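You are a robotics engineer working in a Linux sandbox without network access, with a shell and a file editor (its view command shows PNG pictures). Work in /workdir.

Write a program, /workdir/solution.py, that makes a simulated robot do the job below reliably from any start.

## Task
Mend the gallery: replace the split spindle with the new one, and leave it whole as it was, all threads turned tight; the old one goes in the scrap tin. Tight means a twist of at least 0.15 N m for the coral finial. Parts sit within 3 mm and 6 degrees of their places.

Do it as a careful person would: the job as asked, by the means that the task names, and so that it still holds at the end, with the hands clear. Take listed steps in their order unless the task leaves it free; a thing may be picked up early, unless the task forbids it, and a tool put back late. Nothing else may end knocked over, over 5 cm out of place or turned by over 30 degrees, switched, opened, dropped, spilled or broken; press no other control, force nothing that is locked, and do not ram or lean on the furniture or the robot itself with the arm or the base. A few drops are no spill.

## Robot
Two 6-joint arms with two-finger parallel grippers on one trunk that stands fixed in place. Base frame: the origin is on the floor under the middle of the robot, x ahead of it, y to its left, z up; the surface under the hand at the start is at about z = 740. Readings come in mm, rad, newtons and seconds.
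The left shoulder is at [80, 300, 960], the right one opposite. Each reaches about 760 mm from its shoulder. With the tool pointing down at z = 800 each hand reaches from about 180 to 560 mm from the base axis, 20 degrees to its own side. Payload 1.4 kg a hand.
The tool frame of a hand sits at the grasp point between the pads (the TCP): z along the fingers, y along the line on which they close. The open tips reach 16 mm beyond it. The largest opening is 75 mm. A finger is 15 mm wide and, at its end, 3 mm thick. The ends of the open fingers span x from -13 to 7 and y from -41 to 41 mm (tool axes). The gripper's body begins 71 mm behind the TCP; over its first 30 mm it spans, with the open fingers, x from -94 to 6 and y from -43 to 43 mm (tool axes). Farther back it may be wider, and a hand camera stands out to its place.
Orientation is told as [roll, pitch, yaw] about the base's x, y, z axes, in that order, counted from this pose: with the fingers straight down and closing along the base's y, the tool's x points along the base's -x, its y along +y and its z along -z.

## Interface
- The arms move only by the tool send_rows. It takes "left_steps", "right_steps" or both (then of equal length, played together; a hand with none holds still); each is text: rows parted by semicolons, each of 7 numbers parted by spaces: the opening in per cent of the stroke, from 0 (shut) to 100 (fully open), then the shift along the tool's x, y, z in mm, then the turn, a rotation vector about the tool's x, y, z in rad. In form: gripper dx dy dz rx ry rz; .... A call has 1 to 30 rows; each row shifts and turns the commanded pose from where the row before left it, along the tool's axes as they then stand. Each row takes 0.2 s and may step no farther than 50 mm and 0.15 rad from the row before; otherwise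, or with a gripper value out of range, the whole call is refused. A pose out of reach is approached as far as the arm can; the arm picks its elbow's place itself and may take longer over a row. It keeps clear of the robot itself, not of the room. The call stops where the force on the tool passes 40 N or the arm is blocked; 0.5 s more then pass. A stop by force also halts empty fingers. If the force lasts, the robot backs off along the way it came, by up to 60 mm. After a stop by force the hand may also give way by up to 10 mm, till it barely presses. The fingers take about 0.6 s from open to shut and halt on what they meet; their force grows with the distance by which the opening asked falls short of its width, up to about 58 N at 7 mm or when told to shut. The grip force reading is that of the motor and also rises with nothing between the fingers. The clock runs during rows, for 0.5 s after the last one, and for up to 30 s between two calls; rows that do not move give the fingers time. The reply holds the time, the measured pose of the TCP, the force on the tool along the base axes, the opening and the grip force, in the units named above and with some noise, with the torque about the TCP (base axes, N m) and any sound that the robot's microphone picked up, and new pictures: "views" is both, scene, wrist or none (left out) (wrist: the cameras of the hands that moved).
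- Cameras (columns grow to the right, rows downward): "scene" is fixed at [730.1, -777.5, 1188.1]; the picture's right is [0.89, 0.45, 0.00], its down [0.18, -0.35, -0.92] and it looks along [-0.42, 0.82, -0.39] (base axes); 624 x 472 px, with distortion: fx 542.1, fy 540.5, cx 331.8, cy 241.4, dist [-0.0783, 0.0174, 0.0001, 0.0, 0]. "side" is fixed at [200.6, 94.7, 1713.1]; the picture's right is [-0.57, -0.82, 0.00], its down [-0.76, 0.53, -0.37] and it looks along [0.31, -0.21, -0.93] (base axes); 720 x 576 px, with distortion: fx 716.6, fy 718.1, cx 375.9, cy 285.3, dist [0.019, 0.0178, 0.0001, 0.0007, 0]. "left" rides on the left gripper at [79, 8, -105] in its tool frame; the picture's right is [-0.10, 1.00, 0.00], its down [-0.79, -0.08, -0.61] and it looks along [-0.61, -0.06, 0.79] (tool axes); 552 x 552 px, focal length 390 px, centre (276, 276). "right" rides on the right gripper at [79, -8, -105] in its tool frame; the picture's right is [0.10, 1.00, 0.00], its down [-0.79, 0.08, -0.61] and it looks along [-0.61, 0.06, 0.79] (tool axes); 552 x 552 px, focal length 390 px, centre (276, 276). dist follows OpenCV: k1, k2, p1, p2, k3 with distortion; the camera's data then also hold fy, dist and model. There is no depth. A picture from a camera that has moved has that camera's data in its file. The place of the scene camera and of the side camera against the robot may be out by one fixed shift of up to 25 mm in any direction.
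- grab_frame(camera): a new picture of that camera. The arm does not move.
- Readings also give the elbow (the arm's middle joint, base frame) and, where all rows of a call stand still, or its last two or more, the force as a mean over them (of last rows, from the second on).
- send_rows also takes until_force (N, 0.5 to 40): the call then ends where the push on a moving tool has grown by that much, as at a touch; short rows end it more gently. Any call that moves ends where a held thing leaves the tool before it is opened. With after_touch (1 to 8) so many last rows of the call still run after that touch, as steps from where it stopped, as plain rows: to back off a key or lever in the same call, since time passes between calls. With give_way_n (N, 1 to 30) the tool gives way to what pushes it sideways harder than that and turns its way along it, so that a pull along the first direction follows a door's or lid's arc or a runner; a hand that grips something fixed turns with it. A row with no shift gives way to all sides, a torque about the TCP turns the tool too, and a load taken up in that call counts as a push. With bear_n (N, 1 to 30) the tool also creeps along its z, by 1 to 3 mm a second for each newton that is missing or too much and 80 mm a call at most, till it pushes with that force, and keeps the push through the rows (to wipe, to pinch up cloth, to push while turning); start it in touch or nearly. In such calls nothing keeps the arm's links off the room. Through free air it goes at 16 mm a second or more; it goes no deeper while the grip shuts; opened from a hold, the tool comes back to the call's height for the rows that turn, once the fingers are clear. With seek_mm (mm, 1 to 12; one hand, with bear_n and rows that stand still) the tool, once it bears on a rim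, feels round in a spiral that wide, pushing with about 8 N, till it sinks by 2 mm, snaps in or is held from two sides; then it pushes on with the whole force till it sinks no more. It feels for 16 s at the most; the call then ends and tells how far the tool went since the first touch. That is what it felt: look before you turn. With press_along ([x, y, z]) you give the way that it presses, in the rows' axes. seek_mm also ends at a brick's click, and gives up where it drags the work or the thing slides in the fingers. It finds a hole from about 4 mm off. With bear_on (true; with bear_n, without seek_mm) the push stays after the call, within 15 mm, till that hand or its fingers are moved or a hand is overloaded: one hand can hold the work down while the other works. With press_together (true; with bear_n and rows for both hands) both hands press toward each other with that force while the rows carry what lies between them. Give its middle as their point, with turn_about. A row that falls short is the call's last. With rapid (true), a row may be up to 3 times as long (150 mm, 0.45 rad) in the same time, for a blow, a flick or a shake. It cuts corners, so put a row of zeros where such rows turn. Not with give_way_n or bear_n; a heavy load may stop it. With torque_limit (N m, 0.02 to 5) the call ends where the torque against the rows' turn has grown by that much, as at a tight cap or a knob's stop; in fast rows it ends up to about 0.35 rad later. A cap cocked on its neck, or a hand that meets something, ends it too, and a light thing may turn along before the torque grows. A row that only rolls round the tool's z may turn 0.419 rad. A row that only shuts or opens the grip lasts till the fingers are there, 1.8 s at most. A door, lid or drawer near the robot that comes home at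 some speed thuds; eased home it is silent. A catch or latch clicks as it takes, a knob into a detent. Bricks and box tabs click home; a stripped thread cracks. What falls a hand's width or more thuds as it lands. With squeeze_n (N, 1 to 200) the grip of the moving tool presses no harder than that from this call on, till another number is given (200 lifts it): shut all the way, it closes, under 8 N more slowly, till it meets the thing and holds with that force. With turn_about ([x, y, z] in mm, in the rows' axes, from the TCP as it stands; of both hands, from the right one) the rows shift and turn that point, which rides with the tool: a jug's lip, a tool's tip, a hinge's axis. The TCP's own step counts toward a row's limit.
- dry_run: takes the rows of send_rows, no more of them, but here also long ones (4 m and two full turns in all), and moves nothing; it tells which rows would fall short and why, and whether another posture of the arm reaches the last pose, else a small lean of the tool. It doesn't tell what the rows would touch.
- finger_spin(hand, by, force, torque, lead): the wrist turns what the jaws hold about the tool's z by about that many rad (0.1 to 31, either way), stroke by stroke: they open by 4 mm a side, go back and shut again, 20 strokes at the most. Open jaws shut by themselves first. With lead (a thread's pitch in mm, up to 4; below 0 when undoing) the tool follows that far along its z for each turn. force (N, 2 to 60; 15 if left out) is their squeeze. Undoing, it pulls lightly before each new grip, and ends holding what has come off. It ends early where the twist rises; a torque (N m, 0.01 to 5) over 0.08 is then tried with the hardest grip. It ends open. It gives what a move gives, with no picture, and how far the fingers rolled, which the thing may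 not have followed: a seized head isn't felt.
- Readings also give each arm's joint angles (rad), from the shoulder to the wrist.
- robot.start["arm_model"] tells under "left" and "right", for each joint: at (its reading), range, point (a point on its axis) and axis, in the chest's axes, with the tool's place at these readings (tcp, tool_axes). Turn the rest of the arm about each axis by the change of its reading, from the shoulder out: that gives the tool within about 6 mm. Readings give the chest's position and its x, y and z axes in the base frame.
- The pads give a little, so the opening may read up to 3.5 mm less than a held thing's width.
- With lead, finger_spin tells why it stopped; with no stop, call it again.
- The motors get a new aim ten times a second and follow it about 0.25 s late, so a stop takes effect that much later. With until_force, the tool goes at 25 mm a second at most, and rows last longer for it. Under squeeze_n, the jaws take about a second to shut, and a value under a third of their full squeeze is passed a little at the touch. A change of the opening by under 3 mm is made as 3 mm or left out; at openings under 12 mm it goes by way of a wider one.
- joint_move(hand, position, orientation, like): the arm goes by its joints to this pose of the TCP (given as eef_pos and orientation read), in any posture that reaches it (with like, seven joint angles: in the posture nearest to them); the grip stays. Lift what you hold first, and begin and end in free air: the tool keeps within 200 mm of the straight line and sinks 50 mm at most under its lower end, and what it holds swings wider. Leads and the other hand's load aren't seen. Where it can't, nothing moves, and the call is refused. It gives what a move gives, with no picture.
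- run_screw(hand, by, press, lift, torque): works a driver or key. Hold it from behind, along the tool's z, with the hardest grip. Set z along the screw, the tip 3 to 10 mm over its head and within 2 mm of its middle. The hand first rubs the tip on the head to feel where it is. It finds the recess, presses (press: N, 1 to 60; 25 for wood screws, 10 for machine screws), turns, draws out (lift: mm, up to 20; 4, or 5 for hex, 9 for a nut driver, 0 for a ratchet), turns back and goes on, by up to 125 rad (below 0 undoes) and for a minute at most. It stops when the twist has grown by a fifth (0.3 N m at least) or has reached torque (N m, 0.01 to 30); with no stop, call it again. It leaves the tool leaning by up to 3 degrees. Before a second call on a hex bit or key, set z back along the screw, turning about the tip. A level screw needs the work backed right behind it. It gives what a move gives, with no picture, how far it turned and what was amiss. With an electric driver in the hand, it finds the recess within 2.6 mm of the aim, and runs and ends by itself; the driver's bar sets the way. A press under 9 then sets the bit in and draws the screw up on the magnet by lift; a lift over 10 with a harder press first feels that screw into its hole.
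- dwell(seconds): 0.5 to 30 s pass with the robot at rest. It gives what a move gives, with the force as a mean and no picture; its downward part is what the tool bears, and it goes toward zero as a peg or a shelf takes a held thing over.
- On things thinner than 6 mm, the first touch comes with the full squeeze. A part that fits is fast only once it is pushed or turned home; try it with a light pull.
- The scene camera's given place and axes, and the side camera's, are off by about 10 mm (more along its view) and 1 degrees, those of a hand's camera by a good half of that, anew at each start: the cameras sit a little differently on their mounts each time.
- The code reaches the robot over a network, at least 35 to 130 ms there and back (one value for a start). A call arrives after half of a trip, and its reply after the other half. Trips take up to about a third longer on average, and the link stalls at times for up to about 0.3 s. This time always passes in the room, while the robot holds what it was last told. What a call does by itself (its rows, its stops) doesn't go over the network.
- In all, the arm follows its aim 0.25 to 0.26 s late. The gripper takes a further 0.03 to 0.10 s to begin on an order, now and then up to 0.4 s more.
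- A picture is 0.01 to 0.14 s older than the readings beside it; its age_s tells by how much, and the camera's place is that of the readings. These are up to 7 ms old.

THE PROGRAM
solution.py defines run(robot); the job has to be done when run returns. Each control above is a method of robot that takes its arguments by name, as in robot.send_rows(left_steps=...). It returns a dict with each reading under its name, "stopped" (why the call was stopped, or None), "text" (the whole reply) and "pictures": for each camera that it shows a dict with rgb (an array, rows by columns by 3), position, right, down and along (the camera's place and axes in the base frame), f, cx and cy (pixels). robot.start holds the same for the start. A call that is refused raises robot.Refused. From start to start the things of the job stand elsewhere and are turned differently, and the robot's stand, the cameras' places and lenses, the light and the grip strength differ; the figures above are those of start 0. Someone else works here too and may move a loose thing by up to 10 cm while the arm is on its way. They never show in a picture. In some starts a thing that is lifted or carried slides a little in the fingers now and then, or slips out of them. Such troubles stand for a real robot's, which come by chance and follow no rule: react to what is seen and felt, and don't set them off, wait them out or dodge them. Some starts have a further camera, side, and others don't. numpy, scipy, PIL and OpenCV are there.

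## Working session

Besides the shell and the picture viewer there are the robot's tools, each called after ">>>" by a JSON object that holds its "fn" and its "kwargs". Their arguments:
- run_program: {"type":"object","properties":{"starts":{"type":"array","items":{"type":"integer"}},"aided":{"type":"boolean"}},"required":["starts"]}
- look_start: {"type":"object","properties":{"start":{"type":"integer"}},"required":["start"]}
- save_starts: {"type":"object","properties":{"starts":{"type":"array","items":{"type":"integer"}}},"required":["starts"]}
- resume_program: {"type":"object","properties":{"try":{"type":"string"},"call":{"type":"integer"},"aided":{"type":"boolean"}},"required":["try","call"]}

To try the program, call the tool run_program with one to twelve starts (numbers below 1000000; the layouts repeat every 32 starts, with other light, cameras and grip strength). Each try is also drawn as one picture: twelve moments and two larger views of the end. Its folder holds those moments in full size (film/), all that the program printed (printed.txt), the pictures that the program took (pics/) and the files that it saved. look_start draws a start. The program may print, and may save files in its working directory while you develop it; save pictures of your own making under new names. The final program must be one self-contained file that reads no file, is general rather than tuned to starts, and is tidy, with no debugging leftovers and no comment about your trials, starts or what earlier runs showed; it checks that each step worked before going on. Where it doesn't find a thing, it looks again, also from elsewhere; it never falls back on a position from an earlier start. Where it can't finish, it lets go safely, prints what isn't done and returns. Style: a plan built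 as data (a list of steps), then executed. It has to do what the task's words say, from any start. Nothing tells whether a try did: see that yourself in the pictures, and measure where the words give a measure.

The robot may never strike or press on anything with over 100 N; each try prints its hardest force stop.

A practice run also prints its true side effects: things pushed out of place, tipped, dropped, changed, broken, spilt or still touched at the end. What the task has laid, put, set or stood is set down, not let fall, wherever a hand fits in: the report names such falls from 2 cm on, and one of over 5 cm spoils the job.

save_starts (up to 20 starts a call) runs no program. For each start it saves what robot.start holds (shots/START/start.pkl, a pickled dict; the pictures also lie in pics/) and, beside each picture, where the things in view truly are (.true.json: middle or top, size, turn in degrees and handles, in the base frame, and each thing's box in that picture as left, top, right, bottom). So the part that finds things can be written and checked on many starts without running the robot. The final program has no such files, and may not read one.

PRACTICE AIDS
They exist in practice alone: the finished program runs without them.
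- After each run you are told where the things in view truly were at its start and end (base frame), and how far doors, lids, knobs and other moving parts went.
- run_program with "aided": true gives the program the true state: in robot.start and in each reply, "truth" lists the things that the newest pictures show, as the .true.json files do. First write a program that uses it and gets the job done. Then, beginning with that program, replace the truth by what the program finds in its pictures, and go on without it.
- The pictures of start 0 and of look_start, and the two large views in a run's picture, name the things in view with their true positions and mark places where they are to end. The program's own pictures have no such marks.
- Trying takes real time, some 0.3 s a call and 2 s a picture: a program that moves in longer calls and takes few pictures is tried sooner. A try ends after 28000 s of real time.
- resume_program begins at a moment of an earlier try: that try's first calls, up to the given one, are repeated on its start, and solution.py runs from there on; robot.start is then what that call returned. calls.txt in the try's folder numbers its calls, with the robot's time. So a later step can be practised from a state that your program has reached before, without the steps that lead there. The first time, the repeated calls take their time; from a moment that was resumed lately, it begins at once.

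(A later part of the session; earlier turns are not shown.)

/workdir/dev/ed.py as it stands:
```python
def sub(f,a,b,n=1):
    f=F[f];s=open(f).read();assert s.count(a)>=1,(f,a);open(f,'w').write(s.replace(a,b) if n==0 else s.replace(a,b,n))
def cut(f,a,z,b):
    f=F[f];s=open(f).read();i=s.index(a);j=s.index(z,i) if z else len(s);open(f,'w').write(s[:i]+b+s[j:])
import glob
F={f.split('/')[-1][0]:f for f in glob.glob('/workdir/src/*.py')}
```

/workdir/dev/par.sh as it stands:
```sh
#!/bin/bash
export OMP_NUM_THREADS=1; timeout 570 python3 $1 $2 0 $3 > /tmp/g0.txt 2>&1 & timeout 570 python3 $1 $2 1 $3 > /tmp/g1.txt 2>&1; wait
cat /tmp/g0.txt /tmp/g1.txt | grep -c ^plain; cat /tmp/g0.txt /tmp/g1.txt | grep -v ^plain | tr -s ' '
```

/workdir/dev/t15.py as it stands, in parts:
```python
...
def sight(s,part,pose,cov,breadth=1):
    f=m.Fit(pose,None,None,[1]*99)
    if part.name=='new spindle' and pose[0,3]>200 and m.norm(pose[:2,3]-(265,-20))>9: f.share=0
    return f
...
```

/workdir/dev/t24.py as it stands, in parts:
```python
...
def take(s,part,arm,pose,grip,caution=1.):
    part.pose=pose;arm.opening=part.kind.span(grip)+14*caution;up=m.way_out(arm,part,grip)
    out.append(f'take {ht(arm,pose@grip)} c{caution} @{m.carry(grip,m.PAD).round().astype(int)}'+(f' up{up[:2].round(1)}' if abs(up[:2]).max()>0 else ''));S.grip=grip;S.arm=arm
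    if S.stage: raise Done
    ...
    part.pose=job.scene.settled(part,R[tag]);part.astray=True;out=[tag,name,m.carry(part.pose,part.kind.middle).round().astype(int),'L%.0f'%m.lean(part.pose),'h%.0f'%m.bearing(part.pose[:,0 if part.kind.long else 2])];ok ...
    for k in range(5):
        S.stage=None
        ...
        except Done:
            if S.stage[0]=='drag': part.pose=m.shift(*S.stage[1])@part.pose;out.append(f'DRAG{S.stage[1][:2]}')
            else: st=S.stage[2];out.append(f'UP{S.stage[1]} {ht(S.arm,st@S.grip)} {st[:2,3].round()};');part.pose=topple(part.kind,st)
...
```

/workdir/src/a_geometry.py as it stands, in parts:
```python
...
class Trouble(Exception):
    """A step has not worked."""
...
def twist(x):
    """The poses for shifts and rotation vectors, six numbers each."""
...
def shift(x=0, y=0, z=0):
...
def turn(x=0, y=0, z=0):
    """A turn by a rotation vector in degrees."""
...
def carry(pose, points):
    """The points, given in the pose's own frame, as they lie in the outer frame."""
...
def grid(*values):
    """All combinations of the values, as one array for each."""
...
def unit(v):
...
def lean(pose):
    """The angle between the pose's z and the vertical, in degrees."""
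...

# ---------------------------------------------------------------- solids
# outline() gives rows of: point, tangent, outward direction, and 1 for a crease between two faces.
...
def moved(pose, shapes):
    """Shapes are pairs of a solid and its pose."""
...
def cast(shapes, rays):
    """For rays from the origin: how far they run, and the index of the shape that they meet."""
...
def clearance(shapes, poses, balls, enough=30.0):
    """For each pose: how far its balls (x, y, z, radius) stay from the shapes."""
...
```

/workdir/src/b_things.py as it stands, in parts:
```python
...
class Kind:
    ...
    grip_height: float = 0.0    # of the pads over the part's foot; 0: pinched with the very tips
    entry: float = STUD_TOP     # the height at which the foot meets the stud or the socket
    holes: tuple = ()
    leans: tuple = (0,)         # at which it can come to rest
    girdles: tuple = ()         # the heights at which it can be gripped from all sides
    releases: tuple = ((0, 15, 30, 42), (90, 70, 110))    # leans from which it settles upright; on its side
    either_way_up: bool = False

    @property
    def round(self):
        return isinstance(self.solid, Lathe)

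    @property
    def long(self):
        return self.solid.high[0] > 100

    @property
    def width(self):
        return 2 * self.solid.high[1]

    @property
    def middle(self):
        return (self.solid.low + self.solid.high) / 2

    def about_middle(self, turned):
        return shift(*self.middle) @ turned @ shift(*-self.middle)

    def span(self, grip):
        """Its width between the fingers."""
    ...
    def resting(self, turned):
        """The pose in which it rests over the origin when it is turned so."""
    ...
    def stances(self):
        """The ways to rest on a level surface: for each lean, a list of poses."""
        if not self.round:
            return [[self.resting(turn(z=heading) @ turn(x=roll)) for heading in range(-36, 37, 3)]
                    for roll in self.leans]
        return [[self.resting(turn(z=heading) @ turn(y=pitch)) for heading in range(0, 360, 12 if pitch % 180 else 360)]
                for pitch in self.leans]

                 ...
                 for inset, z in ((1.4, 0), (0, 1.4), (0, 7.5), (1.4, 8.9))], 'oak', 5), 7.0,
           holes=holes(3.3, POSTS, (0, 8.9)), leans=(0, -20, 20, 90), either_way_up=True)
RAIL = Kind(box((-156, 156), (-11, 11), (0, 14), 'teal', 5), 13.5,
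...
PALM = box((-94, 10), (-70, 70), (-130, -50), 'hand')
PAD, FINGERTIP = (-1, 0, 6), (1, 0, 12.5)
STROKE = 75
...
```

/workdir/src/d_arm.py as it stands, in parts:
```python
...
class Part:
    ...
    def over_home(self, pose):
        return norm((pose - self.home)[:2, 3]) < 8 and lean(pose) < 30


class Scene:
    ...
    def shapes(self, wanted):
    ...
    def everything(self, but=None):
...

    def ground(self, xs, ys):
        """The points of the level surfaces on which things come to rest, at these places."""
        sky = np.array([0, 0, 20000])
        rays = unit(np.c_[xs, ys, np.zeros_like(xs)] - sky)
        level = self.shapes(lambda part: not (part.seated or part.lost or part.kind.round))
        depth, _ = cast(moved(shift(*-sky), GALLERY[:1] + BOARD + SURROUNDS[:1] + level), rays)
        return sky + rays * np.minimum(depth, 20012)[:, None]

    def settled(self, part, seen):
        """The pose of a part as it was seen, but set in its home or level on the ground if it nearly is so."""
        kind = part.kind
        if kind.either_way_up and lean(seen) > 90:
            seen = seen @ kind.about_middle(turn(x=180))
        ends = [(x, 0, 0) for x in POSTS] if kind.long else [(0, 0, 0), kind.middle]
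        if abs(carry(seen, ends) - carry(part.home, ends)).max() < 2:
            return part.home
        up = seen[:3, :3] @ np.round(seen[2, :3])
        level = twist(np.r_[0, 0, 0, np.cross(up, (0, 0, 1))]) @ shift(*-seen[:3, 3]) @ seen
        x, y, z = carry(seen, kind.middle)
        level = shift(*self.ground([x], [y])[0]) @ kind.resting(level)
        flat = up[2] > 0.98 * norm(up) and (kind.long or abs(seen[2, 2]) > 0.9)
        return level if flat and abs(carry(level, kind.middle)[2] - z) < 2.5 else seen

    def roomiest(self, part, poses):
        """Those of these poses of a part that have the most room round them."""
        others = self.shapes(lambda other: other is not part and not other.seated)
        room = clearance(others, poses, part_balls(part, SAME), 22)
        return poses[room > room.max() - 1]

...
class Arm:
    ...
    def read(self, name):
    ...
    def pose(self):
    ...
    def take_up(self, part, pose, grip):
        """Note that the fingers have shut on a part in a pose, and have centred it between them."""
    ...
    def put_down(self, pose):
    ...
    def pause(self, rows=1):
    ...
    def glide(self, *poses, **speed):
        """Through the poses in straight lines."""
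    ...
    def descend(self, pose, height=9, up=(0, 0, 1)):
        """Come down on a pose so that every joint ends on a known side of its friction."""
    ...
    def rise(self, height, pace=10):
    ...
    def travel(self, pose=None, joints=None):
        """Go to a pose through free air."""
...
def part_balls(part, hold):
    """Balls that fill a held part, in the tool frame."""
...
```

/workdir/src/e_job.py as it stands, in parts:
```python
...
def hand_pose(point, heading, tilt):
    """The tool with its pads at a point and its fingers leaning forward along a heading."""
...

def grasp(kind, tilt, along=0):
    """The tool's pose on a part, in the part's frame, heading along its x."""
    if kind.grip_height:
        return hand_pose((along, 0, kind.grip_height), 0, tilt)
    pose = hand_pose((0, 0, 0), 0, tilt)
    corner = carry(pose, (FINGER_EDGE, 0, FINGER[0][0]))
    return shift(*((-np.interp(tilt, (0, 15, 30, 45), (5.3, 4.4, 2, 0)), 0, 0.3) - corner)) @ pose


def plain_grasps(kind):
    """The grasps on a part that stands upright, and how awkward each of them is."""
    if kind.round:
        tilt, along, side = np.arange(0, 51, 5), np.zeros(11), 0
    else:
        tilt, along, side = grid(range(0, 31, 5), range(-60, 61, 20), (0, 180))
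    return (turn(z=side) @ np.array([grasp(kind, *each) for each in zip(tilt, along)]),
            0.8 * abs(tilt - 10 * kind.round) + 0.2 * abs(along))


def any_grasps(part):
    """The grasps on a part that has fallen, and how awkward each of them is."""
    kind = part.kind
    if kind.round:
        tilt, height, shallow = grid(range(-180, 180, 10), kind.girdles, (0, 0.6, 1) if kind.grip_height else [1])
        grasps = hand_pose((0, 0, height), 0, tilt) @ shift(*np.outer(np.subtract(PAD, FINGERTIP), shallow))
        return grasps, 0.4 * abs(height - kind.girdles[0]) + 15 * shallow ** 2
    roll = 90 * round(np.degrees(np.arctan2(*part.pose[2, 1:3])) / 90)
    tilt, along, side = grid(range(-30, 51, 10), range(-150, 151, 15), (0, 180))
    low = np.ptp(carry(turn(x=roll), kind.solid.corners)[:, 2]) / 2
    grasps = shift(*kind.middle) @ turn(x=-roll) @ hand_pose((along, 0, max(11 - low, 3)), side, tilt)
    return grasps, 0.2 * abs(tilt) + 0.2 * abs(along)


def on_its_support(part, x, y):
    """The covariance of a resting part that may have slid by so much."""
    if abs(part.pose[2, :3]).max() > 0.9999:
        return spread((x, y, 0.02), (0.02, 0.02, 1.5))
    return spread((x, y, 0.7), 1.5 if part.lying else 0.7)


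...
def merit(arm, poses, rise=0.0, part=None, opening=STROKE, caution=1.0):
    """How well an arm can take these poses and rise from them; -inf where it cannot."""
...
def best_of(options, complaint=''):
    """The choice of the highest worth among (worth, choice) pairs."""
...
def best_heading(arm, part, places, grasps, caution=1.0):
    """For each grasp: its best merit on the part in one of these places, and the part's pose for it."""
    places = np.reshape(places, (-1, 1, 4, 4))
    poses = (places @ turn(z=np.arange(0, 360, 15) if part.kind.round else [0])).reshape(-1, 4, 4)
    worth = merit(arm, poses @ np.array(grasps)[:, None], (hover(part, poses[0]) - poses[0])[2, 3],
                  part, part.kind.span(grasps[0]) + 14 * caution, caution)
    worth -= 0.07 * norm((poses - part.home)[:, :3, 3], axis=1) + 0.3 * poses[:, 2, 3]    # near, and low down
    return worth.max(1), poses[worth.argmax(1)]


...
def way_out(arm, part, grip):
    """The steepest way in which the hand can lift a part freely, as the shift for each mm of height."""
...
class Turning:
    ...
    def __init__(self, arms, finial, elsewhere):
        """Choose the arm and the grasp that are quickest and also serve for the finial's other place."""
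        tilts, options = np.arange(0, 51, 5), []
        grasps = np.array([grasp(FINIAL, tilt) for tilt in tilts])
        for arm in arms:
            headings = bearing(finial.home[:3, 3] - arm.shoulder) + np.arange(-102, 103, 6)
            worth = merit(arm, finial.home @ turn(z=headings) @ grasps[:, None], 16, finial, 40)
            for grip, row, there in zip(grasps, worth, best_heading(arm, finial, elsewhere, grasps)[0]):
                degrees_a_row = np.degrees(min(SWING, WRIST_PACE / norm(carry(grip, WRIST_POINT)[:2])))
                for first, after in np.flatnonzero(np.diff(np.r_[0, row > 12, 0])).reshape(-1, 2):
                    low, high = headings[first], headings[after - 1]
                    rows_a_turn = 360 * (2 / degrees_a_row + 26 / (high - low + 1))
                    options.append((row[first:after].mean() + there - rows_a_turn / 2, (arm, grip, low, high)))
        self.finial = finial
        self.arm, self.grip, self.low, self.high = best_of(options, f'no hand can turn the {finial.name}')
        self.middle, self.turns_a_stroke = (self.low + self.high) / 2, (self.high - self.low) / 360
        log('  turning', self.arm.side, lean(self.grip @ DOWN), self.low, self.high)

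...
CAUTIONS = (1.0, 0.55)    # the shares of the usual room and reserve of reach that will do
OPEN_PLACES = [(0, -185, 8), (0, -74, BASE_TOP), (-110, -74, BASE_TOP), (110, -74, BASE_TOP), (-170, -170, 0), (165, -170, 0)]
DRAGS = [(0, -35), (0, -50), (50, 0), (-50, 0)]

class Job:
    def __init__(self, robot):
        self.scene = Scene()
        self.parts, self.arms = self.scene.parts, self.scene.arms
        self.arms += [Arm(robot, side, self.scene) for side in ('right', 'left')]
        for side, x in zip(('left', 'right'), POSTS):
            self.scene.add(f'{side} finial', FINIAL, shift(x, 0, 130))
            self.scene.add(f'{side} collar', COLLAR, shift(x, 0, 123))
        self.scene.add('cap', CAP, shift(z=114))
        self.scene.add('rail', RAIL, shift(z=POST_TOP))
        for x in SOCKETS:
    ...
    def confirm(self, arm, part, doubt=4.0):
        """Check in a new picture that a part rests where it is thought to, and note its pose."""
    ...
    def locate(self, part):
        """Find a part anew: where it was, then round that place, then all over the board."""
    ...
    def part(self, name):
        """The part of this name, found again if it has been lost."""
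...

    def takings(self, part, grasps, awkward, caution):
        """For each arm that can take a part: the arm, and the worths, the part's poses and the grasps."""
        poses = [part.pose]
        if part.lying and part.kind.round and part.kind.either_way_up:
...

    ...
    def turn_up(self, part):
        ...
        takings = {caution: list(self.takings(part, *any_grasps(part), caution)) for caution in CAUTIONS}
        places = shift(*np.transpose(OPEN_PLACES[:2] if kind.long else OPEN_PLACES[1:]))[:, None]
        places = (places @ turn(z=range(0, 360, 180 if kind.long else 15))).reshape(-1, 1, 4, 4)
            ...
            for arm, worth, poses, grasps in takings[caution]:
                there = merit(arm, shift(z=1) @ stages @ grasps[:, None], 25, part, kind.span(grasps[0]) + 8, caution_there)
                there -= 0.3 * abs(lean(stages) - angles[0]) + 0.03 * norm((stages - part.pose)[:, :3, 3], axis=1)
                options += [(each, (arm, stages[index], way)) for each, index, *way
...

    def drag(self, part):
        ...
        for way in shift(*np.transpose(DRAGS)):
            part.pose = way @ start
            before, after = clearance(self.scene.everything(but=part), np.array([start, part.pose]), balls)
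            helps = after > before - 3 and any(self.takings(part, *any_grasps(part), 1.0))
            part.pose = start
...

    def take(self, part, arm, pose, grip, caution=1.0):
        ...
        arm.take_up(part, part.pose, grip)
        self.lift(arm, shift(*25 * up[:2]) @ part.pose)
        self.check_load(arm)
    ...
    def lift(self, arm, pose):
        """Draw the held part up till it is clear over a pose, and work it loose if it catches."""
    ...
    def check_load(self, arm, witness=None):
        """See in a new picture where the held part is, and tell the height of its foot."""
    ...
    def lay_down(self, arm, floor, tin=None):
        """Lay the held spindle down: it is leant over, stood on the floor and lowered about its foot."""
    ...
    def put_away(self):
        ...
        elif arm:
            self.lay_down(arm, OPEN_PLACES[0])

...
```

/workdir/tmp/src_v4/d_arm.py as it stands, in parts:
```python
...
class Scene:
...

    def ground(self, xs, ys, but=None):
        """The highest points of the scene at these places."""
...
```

```bash
cd /workdir/dev; cat > /tmp/e1.py <<'EOF'
from ed import *
cut('d','''    def settled(self''','''    def roomiest''','''    def levelled(self, part, pose):
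        """The nearest pose in which a part lies flat on the ground."""
        up = pose[:3, :3] @ (np.sign(pose[2, :3]) * np.eye(3)[abs(pose[2, :3]).argmax()])
        turned = twist(np.r_[0, 0, 0, unit(np.cross(up, (0, 0, 1))) * np.arccos(min(up[2], 1))]) @ pose
        turned[:3, 3] = 0
        line = part.kind.middle + np.outer(range(-150, 151, 5) if part.kind.long else [0], (1, 0, 0))
        xs, ys, _ = carry(pose, line).T
        return shift(xs.mean(), ys.mean(), self.ground(xs, ys, part)[:, 2].max()) @ part.kind.resting(turned)

    def settled(self, part, seen):
        """The pose of a part as it was seen, but set in its home or flat on the ground if it nearly is so."""
        kind = part.kind
        if kind.either_way_up and lean(seen) > 90:
            seen = seen @ kind.about_middle(turn(x=180))
        marks = [(x, 0, 0) for x in POSTS] if kind.long else [(0, 0, 0), kind.middle]
        if abs(carry(seen - part.home, marks)).max() < 2:
            return part.home
        level = self.levelled(part, seen)
        flat = level[2, :3] @ seen[2, :3] > 0.98 and (kind.long or abs(seen[2, 2]) > 0.9)
        return level if flat and abs(carry(seen - level, marks)).max() < 3 else seen

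''')
sub('d','def ground(self, xs, ys):','def ground(self, xs, ys, but=None):')
sub('d','not (part.seated or part.lost or part.kind.round))','not (part is but or part.seated or part.lost or part.kind.round))')
sub('e','''        places = shift(*np.transpose(OPEN_PLACES[:2] if kind.long else OPEN_PLACES[1:]))[:, None]''','''        places = shift(*np.transpose(OPEN_PLACES[:2] if kind.long else OPEN_PLACES[1:]))[:, None]''')
sub('e',"25, part, kind.span(grasps[0]) + 8, caution_there)","25, part, kind.span(grasps[0]) - 4, caution_there)")
sub('e',"0.03 * norm((stages - part.pose)[:, :3, 3], axis=1)","0.03 * abs(stages - part.pose)[:, 0, 3]\n                there += 15 * stages[:, 1, 2] * (angles[0] > 0) - 0.2 * stages[:, 2, 3]")
sub('e',"[(0, -185, 8), (0, -74, BASE_TOP), (-110, -74, BASE_TOP), (110, -74, BASE_TOP),","[(0, -190, 8), (0, -66, BASE_TOP), (-110, -66, BASE_TOP), (110, -66, BASE_TOP),")
sub('e','''            part.pose = way @ start
            before, after = clearance(self.scene.everything(but=part), np.array([start, part.pose]), balls)
''','''            part.pose = self.scene.levelled(part, way @ start)
            before, after = clearance(self.scene.everything(but=part), np.array([start, way @ start]), balls)
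            after += 12 * (abs(start[2, :3]).max() < 0.98)    # what lies aslant can be drawn up its slope
''')
EOF
PYTHONPATH=. python3 /tmp/e1.py || exit
sed -i 's/for k in range(5):/for k in range(4):/' t24.py; ./par.sh t24.py cap,rail | cut -c1-330
```

```text
5
ok 256:125 cap [ -8 -118 9] L20 h1 DRAG[ 0. -35.] take r-178/1/20 c1.0 @[-75 0 11] UP0.0 r180/-0/0 [ 0. -190.]; take r180/10/0 c1.0 @[0 0 7] 1s
BAD 257:91 cap [ 10 -28 49] L23 h-1 1s
BAD 258:95 rail [ -12 -120 14] L122 h-0 DRAG[ 0. -35.] DRAG[ 0. -35.] DRAG[50. 0.] DRAG[50. 0.] 2s
ok 259:102 rail [ 17 -112 11] L90 h1 take r1/-10/0 c1.0 @[150 3 7] up[0.3 0. ] UP90.0 r-0/-10/0 [ 0. -59.]; take l180/-30/0 c1.0 @[-150 3 7] UP42.0 l180/-30/48 [ 0. -61.]; take l-0/25/0 c0.55 @[ 0 0 14] 1s
ok 262:90 rail [ -8 -129 15] L0 h0 DRAG[50. 0.] take r-180/-10/-0 c1.0 @[135 0 11] up[0.3 0.1] UP15.0 r180/-10/-15 [ 0. -64.]; take r180/15/0 c0.55 @[ 0 0 14] 2s
BAD 263:110 cap [ -1 -152 19] L89 h5 take r-175/0/-1 c1.0 @[ 0 -3 4] UP110.0 r180/-0/20 [ 0. -194.]; 3s
ok 264:90 rail [ -12 -114 12] L2 h-1 DRAG[50. 0.] take r-1/2/-1 c1.0 @[135 0 11] up[0.3 0.1] UP15.0 r180/-0/-15 [ 0. -64.]; take r180/5/0 c0.55 @[40 0 14] 2s
ok 269:110 rail [ -13 -117 11] L90 h0 take r-180/-0/-0 c0.55 @[ 0 -3 7] UP42.0 r180/0/-48 [ 0. -71.]; take r180/20/0 c0.55 @[ 0 0 14] 1s
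ok 256:132 rail [ -6 -47 47] L180 h-2 take r-2/-20/0 c0.55 @[150 0 3] UP110.0 r180/-20/-70 [ -0. -73.]; take r180/-10/0 c0.55 @[15 3 7] up[0.3 0. ] UP42.0 r180/-10/-48 [ -0. -71.]; take r180/-0/0 c0.55 @[-20 0 14] 1s
ok 257:111 rail [ 11 -118 13] L31 h-0 DRAG[ 0. -35.] DRAG[ 0. -35.] DRAG[ 0. -35.] take l0/5/-31 c0.55 @[ 0 0 14] up[0.8 1.3] 1s
ok 258:88 cap [ 4 -33 44] L0 h1 DRAG[ 0. -35.] take l1/50/-0 c1.0 @[-150 0 11] UP15.0 l-0/50/15 [ 0. -65.]; take l-0/40/0 c0.55 @[-150 0 11] UP0.0 l-0/40/0 [ 0. -190.]; take r180/-0/0 c1.0 @[0 0 7] 1s
BAD 259:95 cap [ 0 -40 44] L0 h2 take l-178/-30/-0 c1.0 @[-150 0 11] UP0.0 l180/-30/0 [ 0. -66.]; take l180/-30/0 c1.0 @[-150 0 11] UP0.0 l180/-30/0 [ 0. -66.]; take l180/-30/0 c1.0 @[-150 0 11] UP0.0 l180/-30/0 [ 0. -66.]; take l180/-30/0 c1.0 @[-150 0 11] UP0.0 l180/-30/0 [ 0. -66.]; 1s
ok 260:77 cap [ 3 -36 49] L23 h-4 DRAG[ 0. -50.] DRAG[ 0. -35.] take l-4/5/-23 c1.0 @[0 0 7] 1s
BAD 262:83 cap [-17 -73 47] L21 h0 take l0/0/21 c1.0 @[-135 0 11] UP15.0 l-0/-0/15 [ 0. -65.]; take l180/-30/0 c1.0 @[-150 0 11] UP0.0 l180/-30/0 [ 0. -66.]; take l180/-30/0 c1.0 @[-150 0 11] UP0.0 l180/-30/0 [ 0. -66.]; take l180/-30/0 c1.0 @[-150 0 11] UP0.0 l180/-30/0 [ 0. -66.]; 1s
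ok 262:98 rail [ -18 -116 11] L90 h0 take l-180/-30/-0 c0.55 @[-150 3 7] UP42.0 l180/-30/48 [ 0. -61.]; take r180/15/0 c0.55 @[ 0 0 14] 1s
ok 264:84 cap [ 0 -37 44] L0 h-0 take l180/-30/0 c0.55 @[-150 0 11] up[-0.3 0.1] UP42.0 l180/-30/-42 [ 0. -63.]; take l-0/40/0 c0.55 @[-150 0 11] UP0.0 l-0/40/0 [ 0. -190.]; take r180/-0/0 c1.0 @[0 0 7] 1s
ok 269:104 cap [-16 -48 48] L2 h0 take l0/38/-0 c1.0 @[-150 0 11] UP0.0 l-0/40/0 [ 0. -190.]; take r180/10/0 c1.0 @[0 0 7] 1s
ok 279:107 cap [ -5 -116 9] L20 h2 DRAG[ 0. -35.] take r-178/1/20 c1.0 @[-120 0 11] UP0.0 r180/-0/0 [ 0. -190.]; take r-0/-0/0 c1.0 @[0 0 7] 1s
```

```bash
cd /workdir/dev; cat > /tmp/e1.py <<'EOF'
from ed import *
cut('e','''    def takings(self''','''        self.lift(arm, shift(*25''','''    def takings(self, part, pose, choice, caution):
        """For each arm that can take a part in a pose: the arm, and the worths, the part's poses and the grasps."""
        (grasps, awkward), kind, alike = choice, part.kind, SAME
        if kind.long and part.astray:
            alike = turn(x=(0, -8, 8))    # the shutting fingers roll it that far
        elif kind.either_way_up and lying(pose):
            alike = turn(x=(0, 180))
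        for arm in self.arms:
            worth, poses = best_heading(arm, part, pose @ kind.about_middle(alike), grasps, caution)
            some = worth > -np.inf
            if some.any():
                yield arm, (worth - awkward + 4 * arm.at_work)[some], poses[some], grasps[some]

    def fetch(self, part, goal, judge=best_heading):
        """Take a part with the arm and the grasp that serve best for a move to the goal."""
        for _ in range(6):
            if part.held:
                return self.busy_arm
            at_one_go = lying(part.pose) and not part.kind.stands_alone
            choice = any_grasps(part.kind, part.pose) if at_one_go else plain_grasps(part.kind)
            for caution in CAUTIONS:
                options = [(each, (arm, *way))
                           for arm, worth, poses, grasps in self.takings(part, part.pose, choice, caution)
                           for each, *way in zip(worth + judge(arm, part, goal, grasps)[0], poses, grasps)
                           if each > -np.inf]
                if options:
                    return self.take(part, *best_of(options), caution)
            if not any(remedy(part) for remedy in [self.drag, self.turn_up][::-1 if lying(part.pose) else 1]):
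                break
            self.locate(part)
        raise Trouble(f'no hand can move the {part.name}')

    def turn_up(self, part):
        """Put a part that rests awkwardly in an open place, as nearly upright as can be; tell whether there is a way."""
        kind, others = part.kind, self.scene.shapes(lambda other: other is not part)
        takings = {caution: list(self.takings(part, part.pose, any_grasps(kind, part.pose), caution))
                   for caution in CAUTIONS}
        places = shift(*np.transpose(OPEN_PLACES[kind]))[:, None] @ turn(z=range(0, 360, 180 if kind.long else 15))
        for angles, caution_there, caution in product(kind.releases, CAUTIONS, CAUTIONS):
            leaning = [kind.resting(kind.tipped(angle)) for angle in np.outer(angles, (1, -1)).flat]
            stages, options = (places[:, :, None] @ leaning).reshape(-1, 4, 4), []
            stages = stages[clearance(others, stages, part_balls(part, SAME)) > 12]
            for arm, worth, poses, grasps in takings[caution] if len(stages) else []:
                there = merit(arm, shift(z=1) @ stages @ grasps[:, None], 25, part, kind.span(grasps[0]) - 4, caution_there)
                there -= 0.3 * abs(lean(stages) - angles[0]) + 0.03 * abs(stages - part.pose)[:, 0, 3]
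                there += 15 * stages[:, 1, 2] * (angles[0] > 0) - 0.2 * stages[:, 2, 3]
                options += [(each, (arm, stages[index], way)) for each, index, *way
                            in zip(worth + there.max(1), there.argmax(1), poses, grasps) if each > -np.inf]
            if options:
                arm, stage, way = best_of(options)
                log('  turn up', arm.side, lean(stage).round(), stage[:3, 3], caution, caution_there)
                self.let_settle(self.take(part, arm, *way, caution), stage, stage @ way[1])
                return True
        return False

    def let_settle(self, arm, stage, pose):
        """With the hand over a pose, lower the held part as far as in the stage, and let it tip as it will."""
        part = arm.part
        arm.travel(shift(z=25) @ pose)
        self.check_load(arm)
        lowest, ground = carry(np.array([arm.load, stage]), part.kind.solid.corners)[..., 2].min(1)
        arm.descend(shift(z=(arm.pose - pose)[2, 3] + ground - lowest - 1) @ pose).go()
        arm.put_down(arm.load)
        part.lost = True
        arm.grip(arm.span + 14).pause(3).rise(45).go()

    def drag(self, part):
        """Draw a part to where it is easier to grip, with the shut fingertips on it; tell whether there is a way."""
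        def ease(pose):
            takings = self.takings(part, pose, any_grasps(kind, pose), CAUTIONS[-1])
            return max((worth.max() for _, worth, _, _ in takings), default=-100)

        kind, start, options = part.kind, part.pose, []
        middle, to_beat = carry(start, kind.middle), ease(start) + 5
        depth, _ = cast(moved(shift(*-middle - (0, 0, 100)) @ start, part.shapes), -SAME[2:3, :3])
        heading, tilt, back = grid(HEADINGS, range(0, 51, 10), (0, 6))
        poses = hand_pose(middle + (0, 0, 100 - depth[0]), heading, tilt) @ shift(*np.subtract(PAD, FINGER_CORNER))
        poses = shift(*-back * turn(z=heading)[:, :2, 0].T) @ poses
        others = GALLERY + FITTINGS + self.scene.shapes(lambda other: other is not part)
        for way in shift(*np.transpose(DRAGS)):
            end = self.scene.levelled(part, way @ start)
            before, after = clearance(others, np.array([start, way @ start]), part_balls(part, SAME), 3)
            if after > before - 3 and -12 < carry(end, kind.middle)[2] - middle[2] < 5.5 and (gain := ease(end)) > to_beat:
                for arm in self.arms:
                    worth = merit(arm, np.array([poses, way @ poses]), 20, part, 0, 0.7).min(0) - back - tilt / 10
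                    options.append((worth.max() / 2 + gain - norm(way[:3, 3]) / 4, (arm, poses[worth.argmax()], way)))
        if not any(worth > -np.inf for worth, _ in options):
            return False
        arm, pose, way = best_of(options)
        log('  drag', arm.side, way[:3, 3])
        self.use(arm).travel(shift(z=25) @ pose)
        self.confirm(arm, part)
        pressed = shift(*(part.pose - start)[:2, 3], -9) @ pose
        part.pose, part.lost = way @ start, True
        arm.grip(0).descend(pressed, 18).glide(way @ pressed, pace=3).pause().go()
        arm.rise(40).go()
        return True

    def take(self, part, arm, pose, grasp, caution=1.0):
        """Grip a part, which rests in this pose or one like it, and lift it clear."""
        alike = inv(part.pose) @ pose
        grip, span, allowance = alike @ grasp, part.kind.span(grasp), np.zeros(3)
        self.use(arm).opening = span + 14 * caution
        up = way_out(arm, part, grip)
        arm.travel(shift(*up * (35 if lying(pose) else part.kind.headroom)) @ part.pose @ grip)
        self.confirm(arm, part)
        for _ in range(4):
            arm.descend(shift(*allowance) @ part.pose @ grip, up=up).go()
            self.confirm(arm, part, 1.0)
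            miss = (arm.pose - part.pose @ grip)[:3, 3]
            if (abs(miss) < (1.3, 1.3, 1.6 if part.kind.grip_height and not lying(pose) else 0.9)).all():
                break
            allowance -= (0.4, 0.4, 0.7) * miss.clip(-4, 4)
        least, most = (0.6 * span - 1, span + 5) if lying(pose) else (span - 3.4, span + 1 + 3 * part.astray)
        arm.grip(least - 3).go(squeeze_n=200)
        if not (least < arm.read('opening') < most and arm.read('gripper_force') > 4):
            part.lost = True
            raise Trouble(f'the fingers have missed the {part.name}')
        arm.take_up(part, part.pose @ alike, grasp)
''')
sub('e','''def any_grasps(part):
    """The grasps on a part that has fallen, and how awkward each of them is."""
    kind = part.kind
''','''def any_grasps(kind, pose):
    """The grasps on a part that has fallen, and how awkward each of them is."""
''')
sub('e',"np.arctan2(*part.pose[2, 1:3])","np.arctan2(*pose[2, 1:3])")
sub('e',"any(self.takings(part, *any_grasps(part), 1.0))","any(self.takings(part, part.pose, any_grasps(part.kind, part.pose), 1.0))")
sub('e',"1.5 if part.lying else 0.7","1.5 if lying(part.pose) else 0.7")
cut('d','''    @property
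    def lying(self):''','''    @property
    def berthed''','')
sub('d',"< 8 and lean(pose) < 30","< 8 and not lying(pose)")
sub('a','''# ---------------------------------------------------------------- solids''','''def lying(pose):
    return lean(pose) > 30


# ---------------------------------------------------------------- solids''')
sub('b',"PAD, FINGERTIP = (-1, 0, 6), (1, 0, 12.5)","PAD, FINGERTIP, FINGER_CORNER = (-1, 0, 6), (1, 0, 12.5), (FINGER_EDGE, 0, FINGER[0][0])")
sub('e',"carry(pose, (FINGER_EDGE, 0, FINGER[0][0]))","carry(pose, FINGER_CORNER)")
cut('b','''        if not self.round:
            return [[self.resting''','''    @property
    def plain_to_see''','''        return [[self.resting(turn(z=heading) @ self.tipped(angle))
                 for heading in (range(-36, 37, 3) if self.long else range(0, 360, 12 if angle % 180 else 360))]
                for angle in self.leans]

''')
sub('b','''    def about_middle(''','''    @property
    def stands_alone(self):
        return 0 in self.releases[0]

    def tipped(self, angle):
        return turn(x=angle) if self.long else turn(y=angle)

    def about_middle(''')
cut('e','OPEN_PLACES = ','\n\nclass Job','''ON_BASE = [(x, -66, BASE_TOP) for x in (0, -110, 110)]
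ON_BOARD = [(-210, -130, 0), (190, -140, 0), (-200, -185, 0), (-260, -110, 0)]
OPEN_PLACES = {CAP: [(0, -150, 8), (0, -190, 8)], RAIL: [(0, -195, 8), ON_BASE[0]],
               **dict.fromkeys((FINIAL, COLLAR, SPINDLE, SPLIT_SPINDLE), ON_BASE + ON_BOARD)}
DRAGS = [(0, y) for y in range(-15, -66, -10)] + [(x, 0) for x in (-70, -18, 18, 70)]
''')
sub('e',"self.lay_down(arm, OPEN_PLACES[0])","self.lay_down(arm, ON_BASE[0])")
sub('e','''    worth -= 0.07 * norm(''','''    worth -= 40 * abs(poses @ np.array(grasps)[:, None])[..., 2, 1]    # fingers level
    worth -= 0.07 * norm(''')
sub('e',"def grasp(kind, tilt, along=0):","def top_grasp(kind, tilt, along=0):")
sub('e',"[grasp(kind, *each)","[top_grasp(kind, *each)")
sub('e',"[grasp(FINIAL, tilt)","[top_grasp(FINIAL, tilt)")
EOF
PYTHONPATH=. python3 /tmp/e1.py || exit
sed -i "s/if S.stage\[0\]=='drag': part.pose=m.shift(\*S.stage\[1\])@part.pose/if S.stage[0]=='drag': part.pose=job.scene.levelled(part,m.shift(*S.stage[1])@part.pose) if S.stage[1][1] else m.shift(*S.stage[1])@part.pose/; s/part.pose=pose;arm.opening/arm.opening/; s/m.way_out(arm,part,grip)/m.way_out(arm,part,m.inv(part.pose)@pose@grip)/" t24.py; ./par.sh t24.py cap,rail,269:48,262:30 | cut -c1-300
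```

```text
5
ok 256:125 cap [ -8 -118 9] L20 h1 DRAG[ 0. -15.] take r-179/10/-0 c1.0 @[0 0 7] 12s
ok 257:91 cap [ 10 -28 49] L23 h-1 DRAG[ 0. -65.] take l-1/5/8 c1.0 @[0 0 7] 5s
ok 258:95 rail [ -12 -120 14] L122 h-0 take r180/-10/-24 c0.55 @[-150 3 7] UP90.0 r-0/-10/0 [ -0. -73.]; take l-0/30/8 c1.0 @[30 3 7] UP42.0 l-0/30/48 [ -0. -71.]; take r180/-0/-8 c1.0 @[ 0 0 14] 2s
BAD 259:102 rail [ 17 -112 11] L90 h1 take r1/-10/0 c1.0 @[150 3 7] up[0.3 0. ] UP70.0 r-0/-10/-20 [ 0. -188.]; take r180/-0/8 c1.0 @[0 3 7] UP70.0 r180/-0/20 [ 0. -188.]; take r180/-0/8 c1.0 @[0 3 7] UP70.0 r180/-0/20 [ 0. -188.]; take r180/-0/8 c1.0 @[0 3 7] UP70.0 r180/-0/20 [ 0. -188.]; 7s
ok 262:83 cap [-17 -73 47] L21 h0 DRAG[ 0. -15.] take r-180/10/-8 c1.0 @[0 0 7] 4s
ok 262:98 rail [ -18 -116 11] L90 h0 take l-180/-30/-0 c0.55 @[-150 3 7] UP42.0 l180/-30/48 [ 0. -61.]; take r180/15/-8 c1.0 @[ 0 0 14] 2s
ok 264:84 cap [ 0 -37 44] L0 h-0 DRAG[ 0. -55.] take r180/5/-8 c1.0 @[0 0 7] 4s
BAD 269:48 right collar [175 -40 3] L180 h17 2s
ok 269:110 rail [ -13 -117 11] L90 h0 take r-180/-0/-0 c0.55 @[ 0 -3 7] UP42.0 r180/0/-48 [ 0. -71.]; take r180/15/-8 c1.0 @[ 0 0 14] 2s
ok 256:132 rail [ -6 -47 47] L180 h-2 take r178/-0/-8 c0.55 @[0 0 3] UP110.0 r180/0/-70 [ 0. -73.]; take r180/-10/-8 c1.0 @[-15 -3 7] UP42.0 r180/-10/-48 [ 0. -71.]; take r180/15/-8 c1.0 @[ 0 0 14] 3s
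BAD 257:111 rail [ 11 -118 13] L31 h-0 DRAG[18. 0.] DRAG[18. 0.] DRAG[18. 0.] DRAG[-18. 0.] 10s
ok 258:88 cap [ 4 -33 44] L0 h1 DRAG[ 0. -55.] take r-179/0/-8 c1.0 @[0 0 7] 4s
ok 259:95 cap [ 0 -40 44] L0 h2 DRAG[ 0. -55.] take l2/20/8 c1.0 @[0 0 7] 5s
ok 260:77 cap [ 3 -36 49] L23 h-4 DRAG[ 0. -55.] take l-4/5/8 c1.0 @[0 0 7] 6s
BAD 262:30 right collar [167 -28 3] L0 h-117 2s
ok 262:90 rail [ -8 -129 15] L0 h0 DRAG[-18. 0.] DRAG[-70. 0.] take l0/15/-8 c1.0 @[-60 0 14] up[0.3 0.1] 6s
BAD 263:110 cap [ -1 -152 19] L89 h5 take r-175/0/7 c1.0 @[ 0 -3 4] UP90.0 r180/-0/0 [ 0. -154.]; take r180/-0/0 c1.0 @[ 0 -3 4] UP90.0 r180/-0/0 [ 0. -154.]; take r180/-0/0 c1.0 @[ 0 -3 4] UP90.0 r180/-0/0 [ 0. -154.]; take r180/-0/0 c1.0 @[ 0 -3 4] UP90.0 r180/-0/0 [ 0. -154.]; 18s
ok 264:90 rail [ -12 -114 12] L2 h-1 DRAG[-18. 0.] DRAG[-70. 0.] DRAG[-18. 0.] take r179/13/1 c1.0 @[-60 0 14] 10s
ok 269:104 cap [-16 -48 48] L2 h0 DRAG[ 0. -45.] take r-180/15/-8 c1.0 @[0 0 7] 4s
ok 279:107 cap [ -5 -116 9] L20 h2 DRAG[ 0. -15.] take r2/0/0 c1.0 @[0 0 7] 10s
```

```bash
cd /workdir/dev; cat > /tmp/e1.py <<'EOF'
from ed import *
sub('e','''            end = self.scene.levelled(part, way @ start)
''','''            end, beyond = (self.scene.levelled(part, shift(*more * unit(way[:3, 3])) @ way @ start) for more in (0, 13))
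            rise = carry(np.array([end, beyond]), kind.middle)[:, 2] - middle[2]
''')
sub('e',"-12 < carry(end, kind.middle)[2] - middle[2] < 5.5","rise.min() > -12 and rise[0] < 5.5")
sub('e',"ease(start) + 5","ease(start) + 10")
sub('e',"norm(way[:3, 3]) / 4","norm(way[:3, 3]) / 20")
sub('e',"RAIL: [(0, -195, 8), ON_BASE[0]]","RAIL: ON_BASE[:1]")
sub('e',"range(-15, -66, -10)] + [(x, 0) for x in (-70, -18, 18, 70)]","(-12, -24, -32, -40, -48, -56, -80)] + [(x, 0) for x in (-80, -45, -12, 12, 45, 80)]")
sub('b',"leans=(0, -20, 20, 90), either_way_up=True)","leans=(0, -20, 20, 90), releases=((0, 15, 30, 45, 60, 120, 135),),\n           either_way_up=True)")
sub('d',"return shift(xs.mean(), ys.mean(), self.ground(xs, ys, part)[:, 2].max()) @","heights = self.ground(xs, ys, part)[:, 2]\n        height = min(heights[:len(xs) // 2 + 1].max(), heights[len(xs) // 2:].max())\n        return shift(xs.mean(), ys.mean(), height) @")
EOF
PYTHONPATH=. python3 /tmp/e1.py || exit
./par.sh t24.py cap,259:102,257:111,262:90,264:90,269:48,262:30 | cut -c1-220
sed -i 's/f=m.Fit(pose,None,None,\[1\]\*99)/f=m.Fit(pose,None,None,[1]*99);f.cov=cov/' t15.py; OMP_NUM_THREADS=1 python3 t15.py "[0,3,1]" 0
```

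```text
1
ok 256:125 cap [ -8 -118 9] L20 h1 DRAG[ 0. -12.] take r-179/10/-0 c1.0 @[0 0 7] 13s
ok 257:111 rail [ 11 -118 13] L31 h-0 DRAG[ 0. -80.] take l0/-0/-8 c1.0 @[ 0 0 14] up[0.5 0.9] 3s
ok 258:88 cap [ 4 -33 44] L0 h1 DRAG[ 0. -48.] take r-179/0/-8 c1.0 @[0 0 7] 5s
ok 259:102 rail [ 17 -112 11] L90 h1 take r1/-10/0 c1.0 @[150 3 7] up[0.3 0. ] UP90.0 r-0/-10/0 [ 0. -59.]; take l180/-30/0 c1.0 @[-150 3 7] UP42.0 l180/-30/48 [ 0. -61.]; take l-0/15/8 c1.0 @[ 0 0 14] 3s
BAD 262:30 right collar [167 -28 3] L0 h-117 2s
ok 262:90 rail [ -8 -129 15] L0 h0 DRAG[-80. 0.] DRAG[-80. 0.] take r-180/15/-0 c1.0 @[ 0 0 14] up[0.3 0.1] 9s
ok 264:84 cap [ 0 -37 44] L0 h-0 DRAG[ 0. -40.] take r180/5/-8 c1.0 @[0 0 7] 4s
BAD 269:48 right collar [175 -40 3] L180 h17 2s
ok 279:107 cap [ -5 -116 9] L20 h2 DRAG[ 0. -12.] take r-178/-0/-0 c1.0 @[ 0 0 11] UP0.0 r180/-0/0 [ 0. -150.]; take r-0/-0/0 c1.0 @[0 0 7] 16s
ok 257:91 cap [ 10 -28 49] L23 h-1 DRAG[ 0. -48.] take l-1/5/8 c1.0 @[0 0 7] 4s
ok 259:95 cap [ 0 -40 44] L0 h2 DRAG[ 0. -40.] take l2/20/8 c1.0 @[0 0 7] 4s
ok 260:77 cap [ 3 -36 49] L23 h-4 DRAG[ 0. -40.] take l-4/5/8 c1.0 @[0 0 7] 4s
ok 262:83 cap [-17 -73 47] L21 h0 take r-180/10/-13 c1.0 @[ 0 0 11] UP0.0 r180/10/0 [ 0. -150.]; take r180/10/8 c1.0 @[0 0 7] 5s
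BAD 263:110 cap [ -1 -152 19] L89 h5 take l5/40/-7 c1.0 @[-60 -3 4] UP120.0 l-0/40/-30 [ 0. -194.]; 3s
ok 264:90 rail [ -12 -114 12] L2 h-1 DRAG[ 0. -80.] take r179/5/0 c1.0 @[ 0 0 14] 5s
ok 269:104 cap [-16 -48 48] L2 h0 DRAG[ 0. -32.] take r-180/15/-8 c1.0 @[0 0 7] 3s
   REACH 3 ['<module>', 'take_off', 'fetch', 'take']
   REACH 3 ['<module>', 'take_off', 'fetch', 'take']
   REACH 3 ['<module>', 'take_off', 'fetch', 'take']
   REACH 3 ['<module>', 'take_off', 'fetch', 'take']
  TROUBLE take_off ['left collar', [(-135, -75, 40), (-85, -75, 40), (-200, -72, 0), (-200, -140, 0), (-265, -140, 0), (135, -75, 40), (85, -75, 40), (200, -72, 0), (200, -140, 0), (265, -140, 0)]] the left collar is stuck ['<module>', 'take_off', 'fetch', 'take', 'lift']
0 (508, -160, -90) sim 350 pics 53 cpu 19
3 (408, -10, -90) sim 821 pics 181 cpu 47
   REACH 2 ['<module>', 'put_on', 'fetch', 'take']
   REACH 2 ['<module>', 'put_on', 'fetch', 'take']
   REACH 2 ['<module>', 'put_on', 'fetch', 'take']
  TROUBLE put_on ['new spindle'] the new spindle is stuck ['<module>', 'put_on', 'fetch', 'take', 'lift']
1 (402, 175, -45) sim 476 pics 92 cpu 20
```

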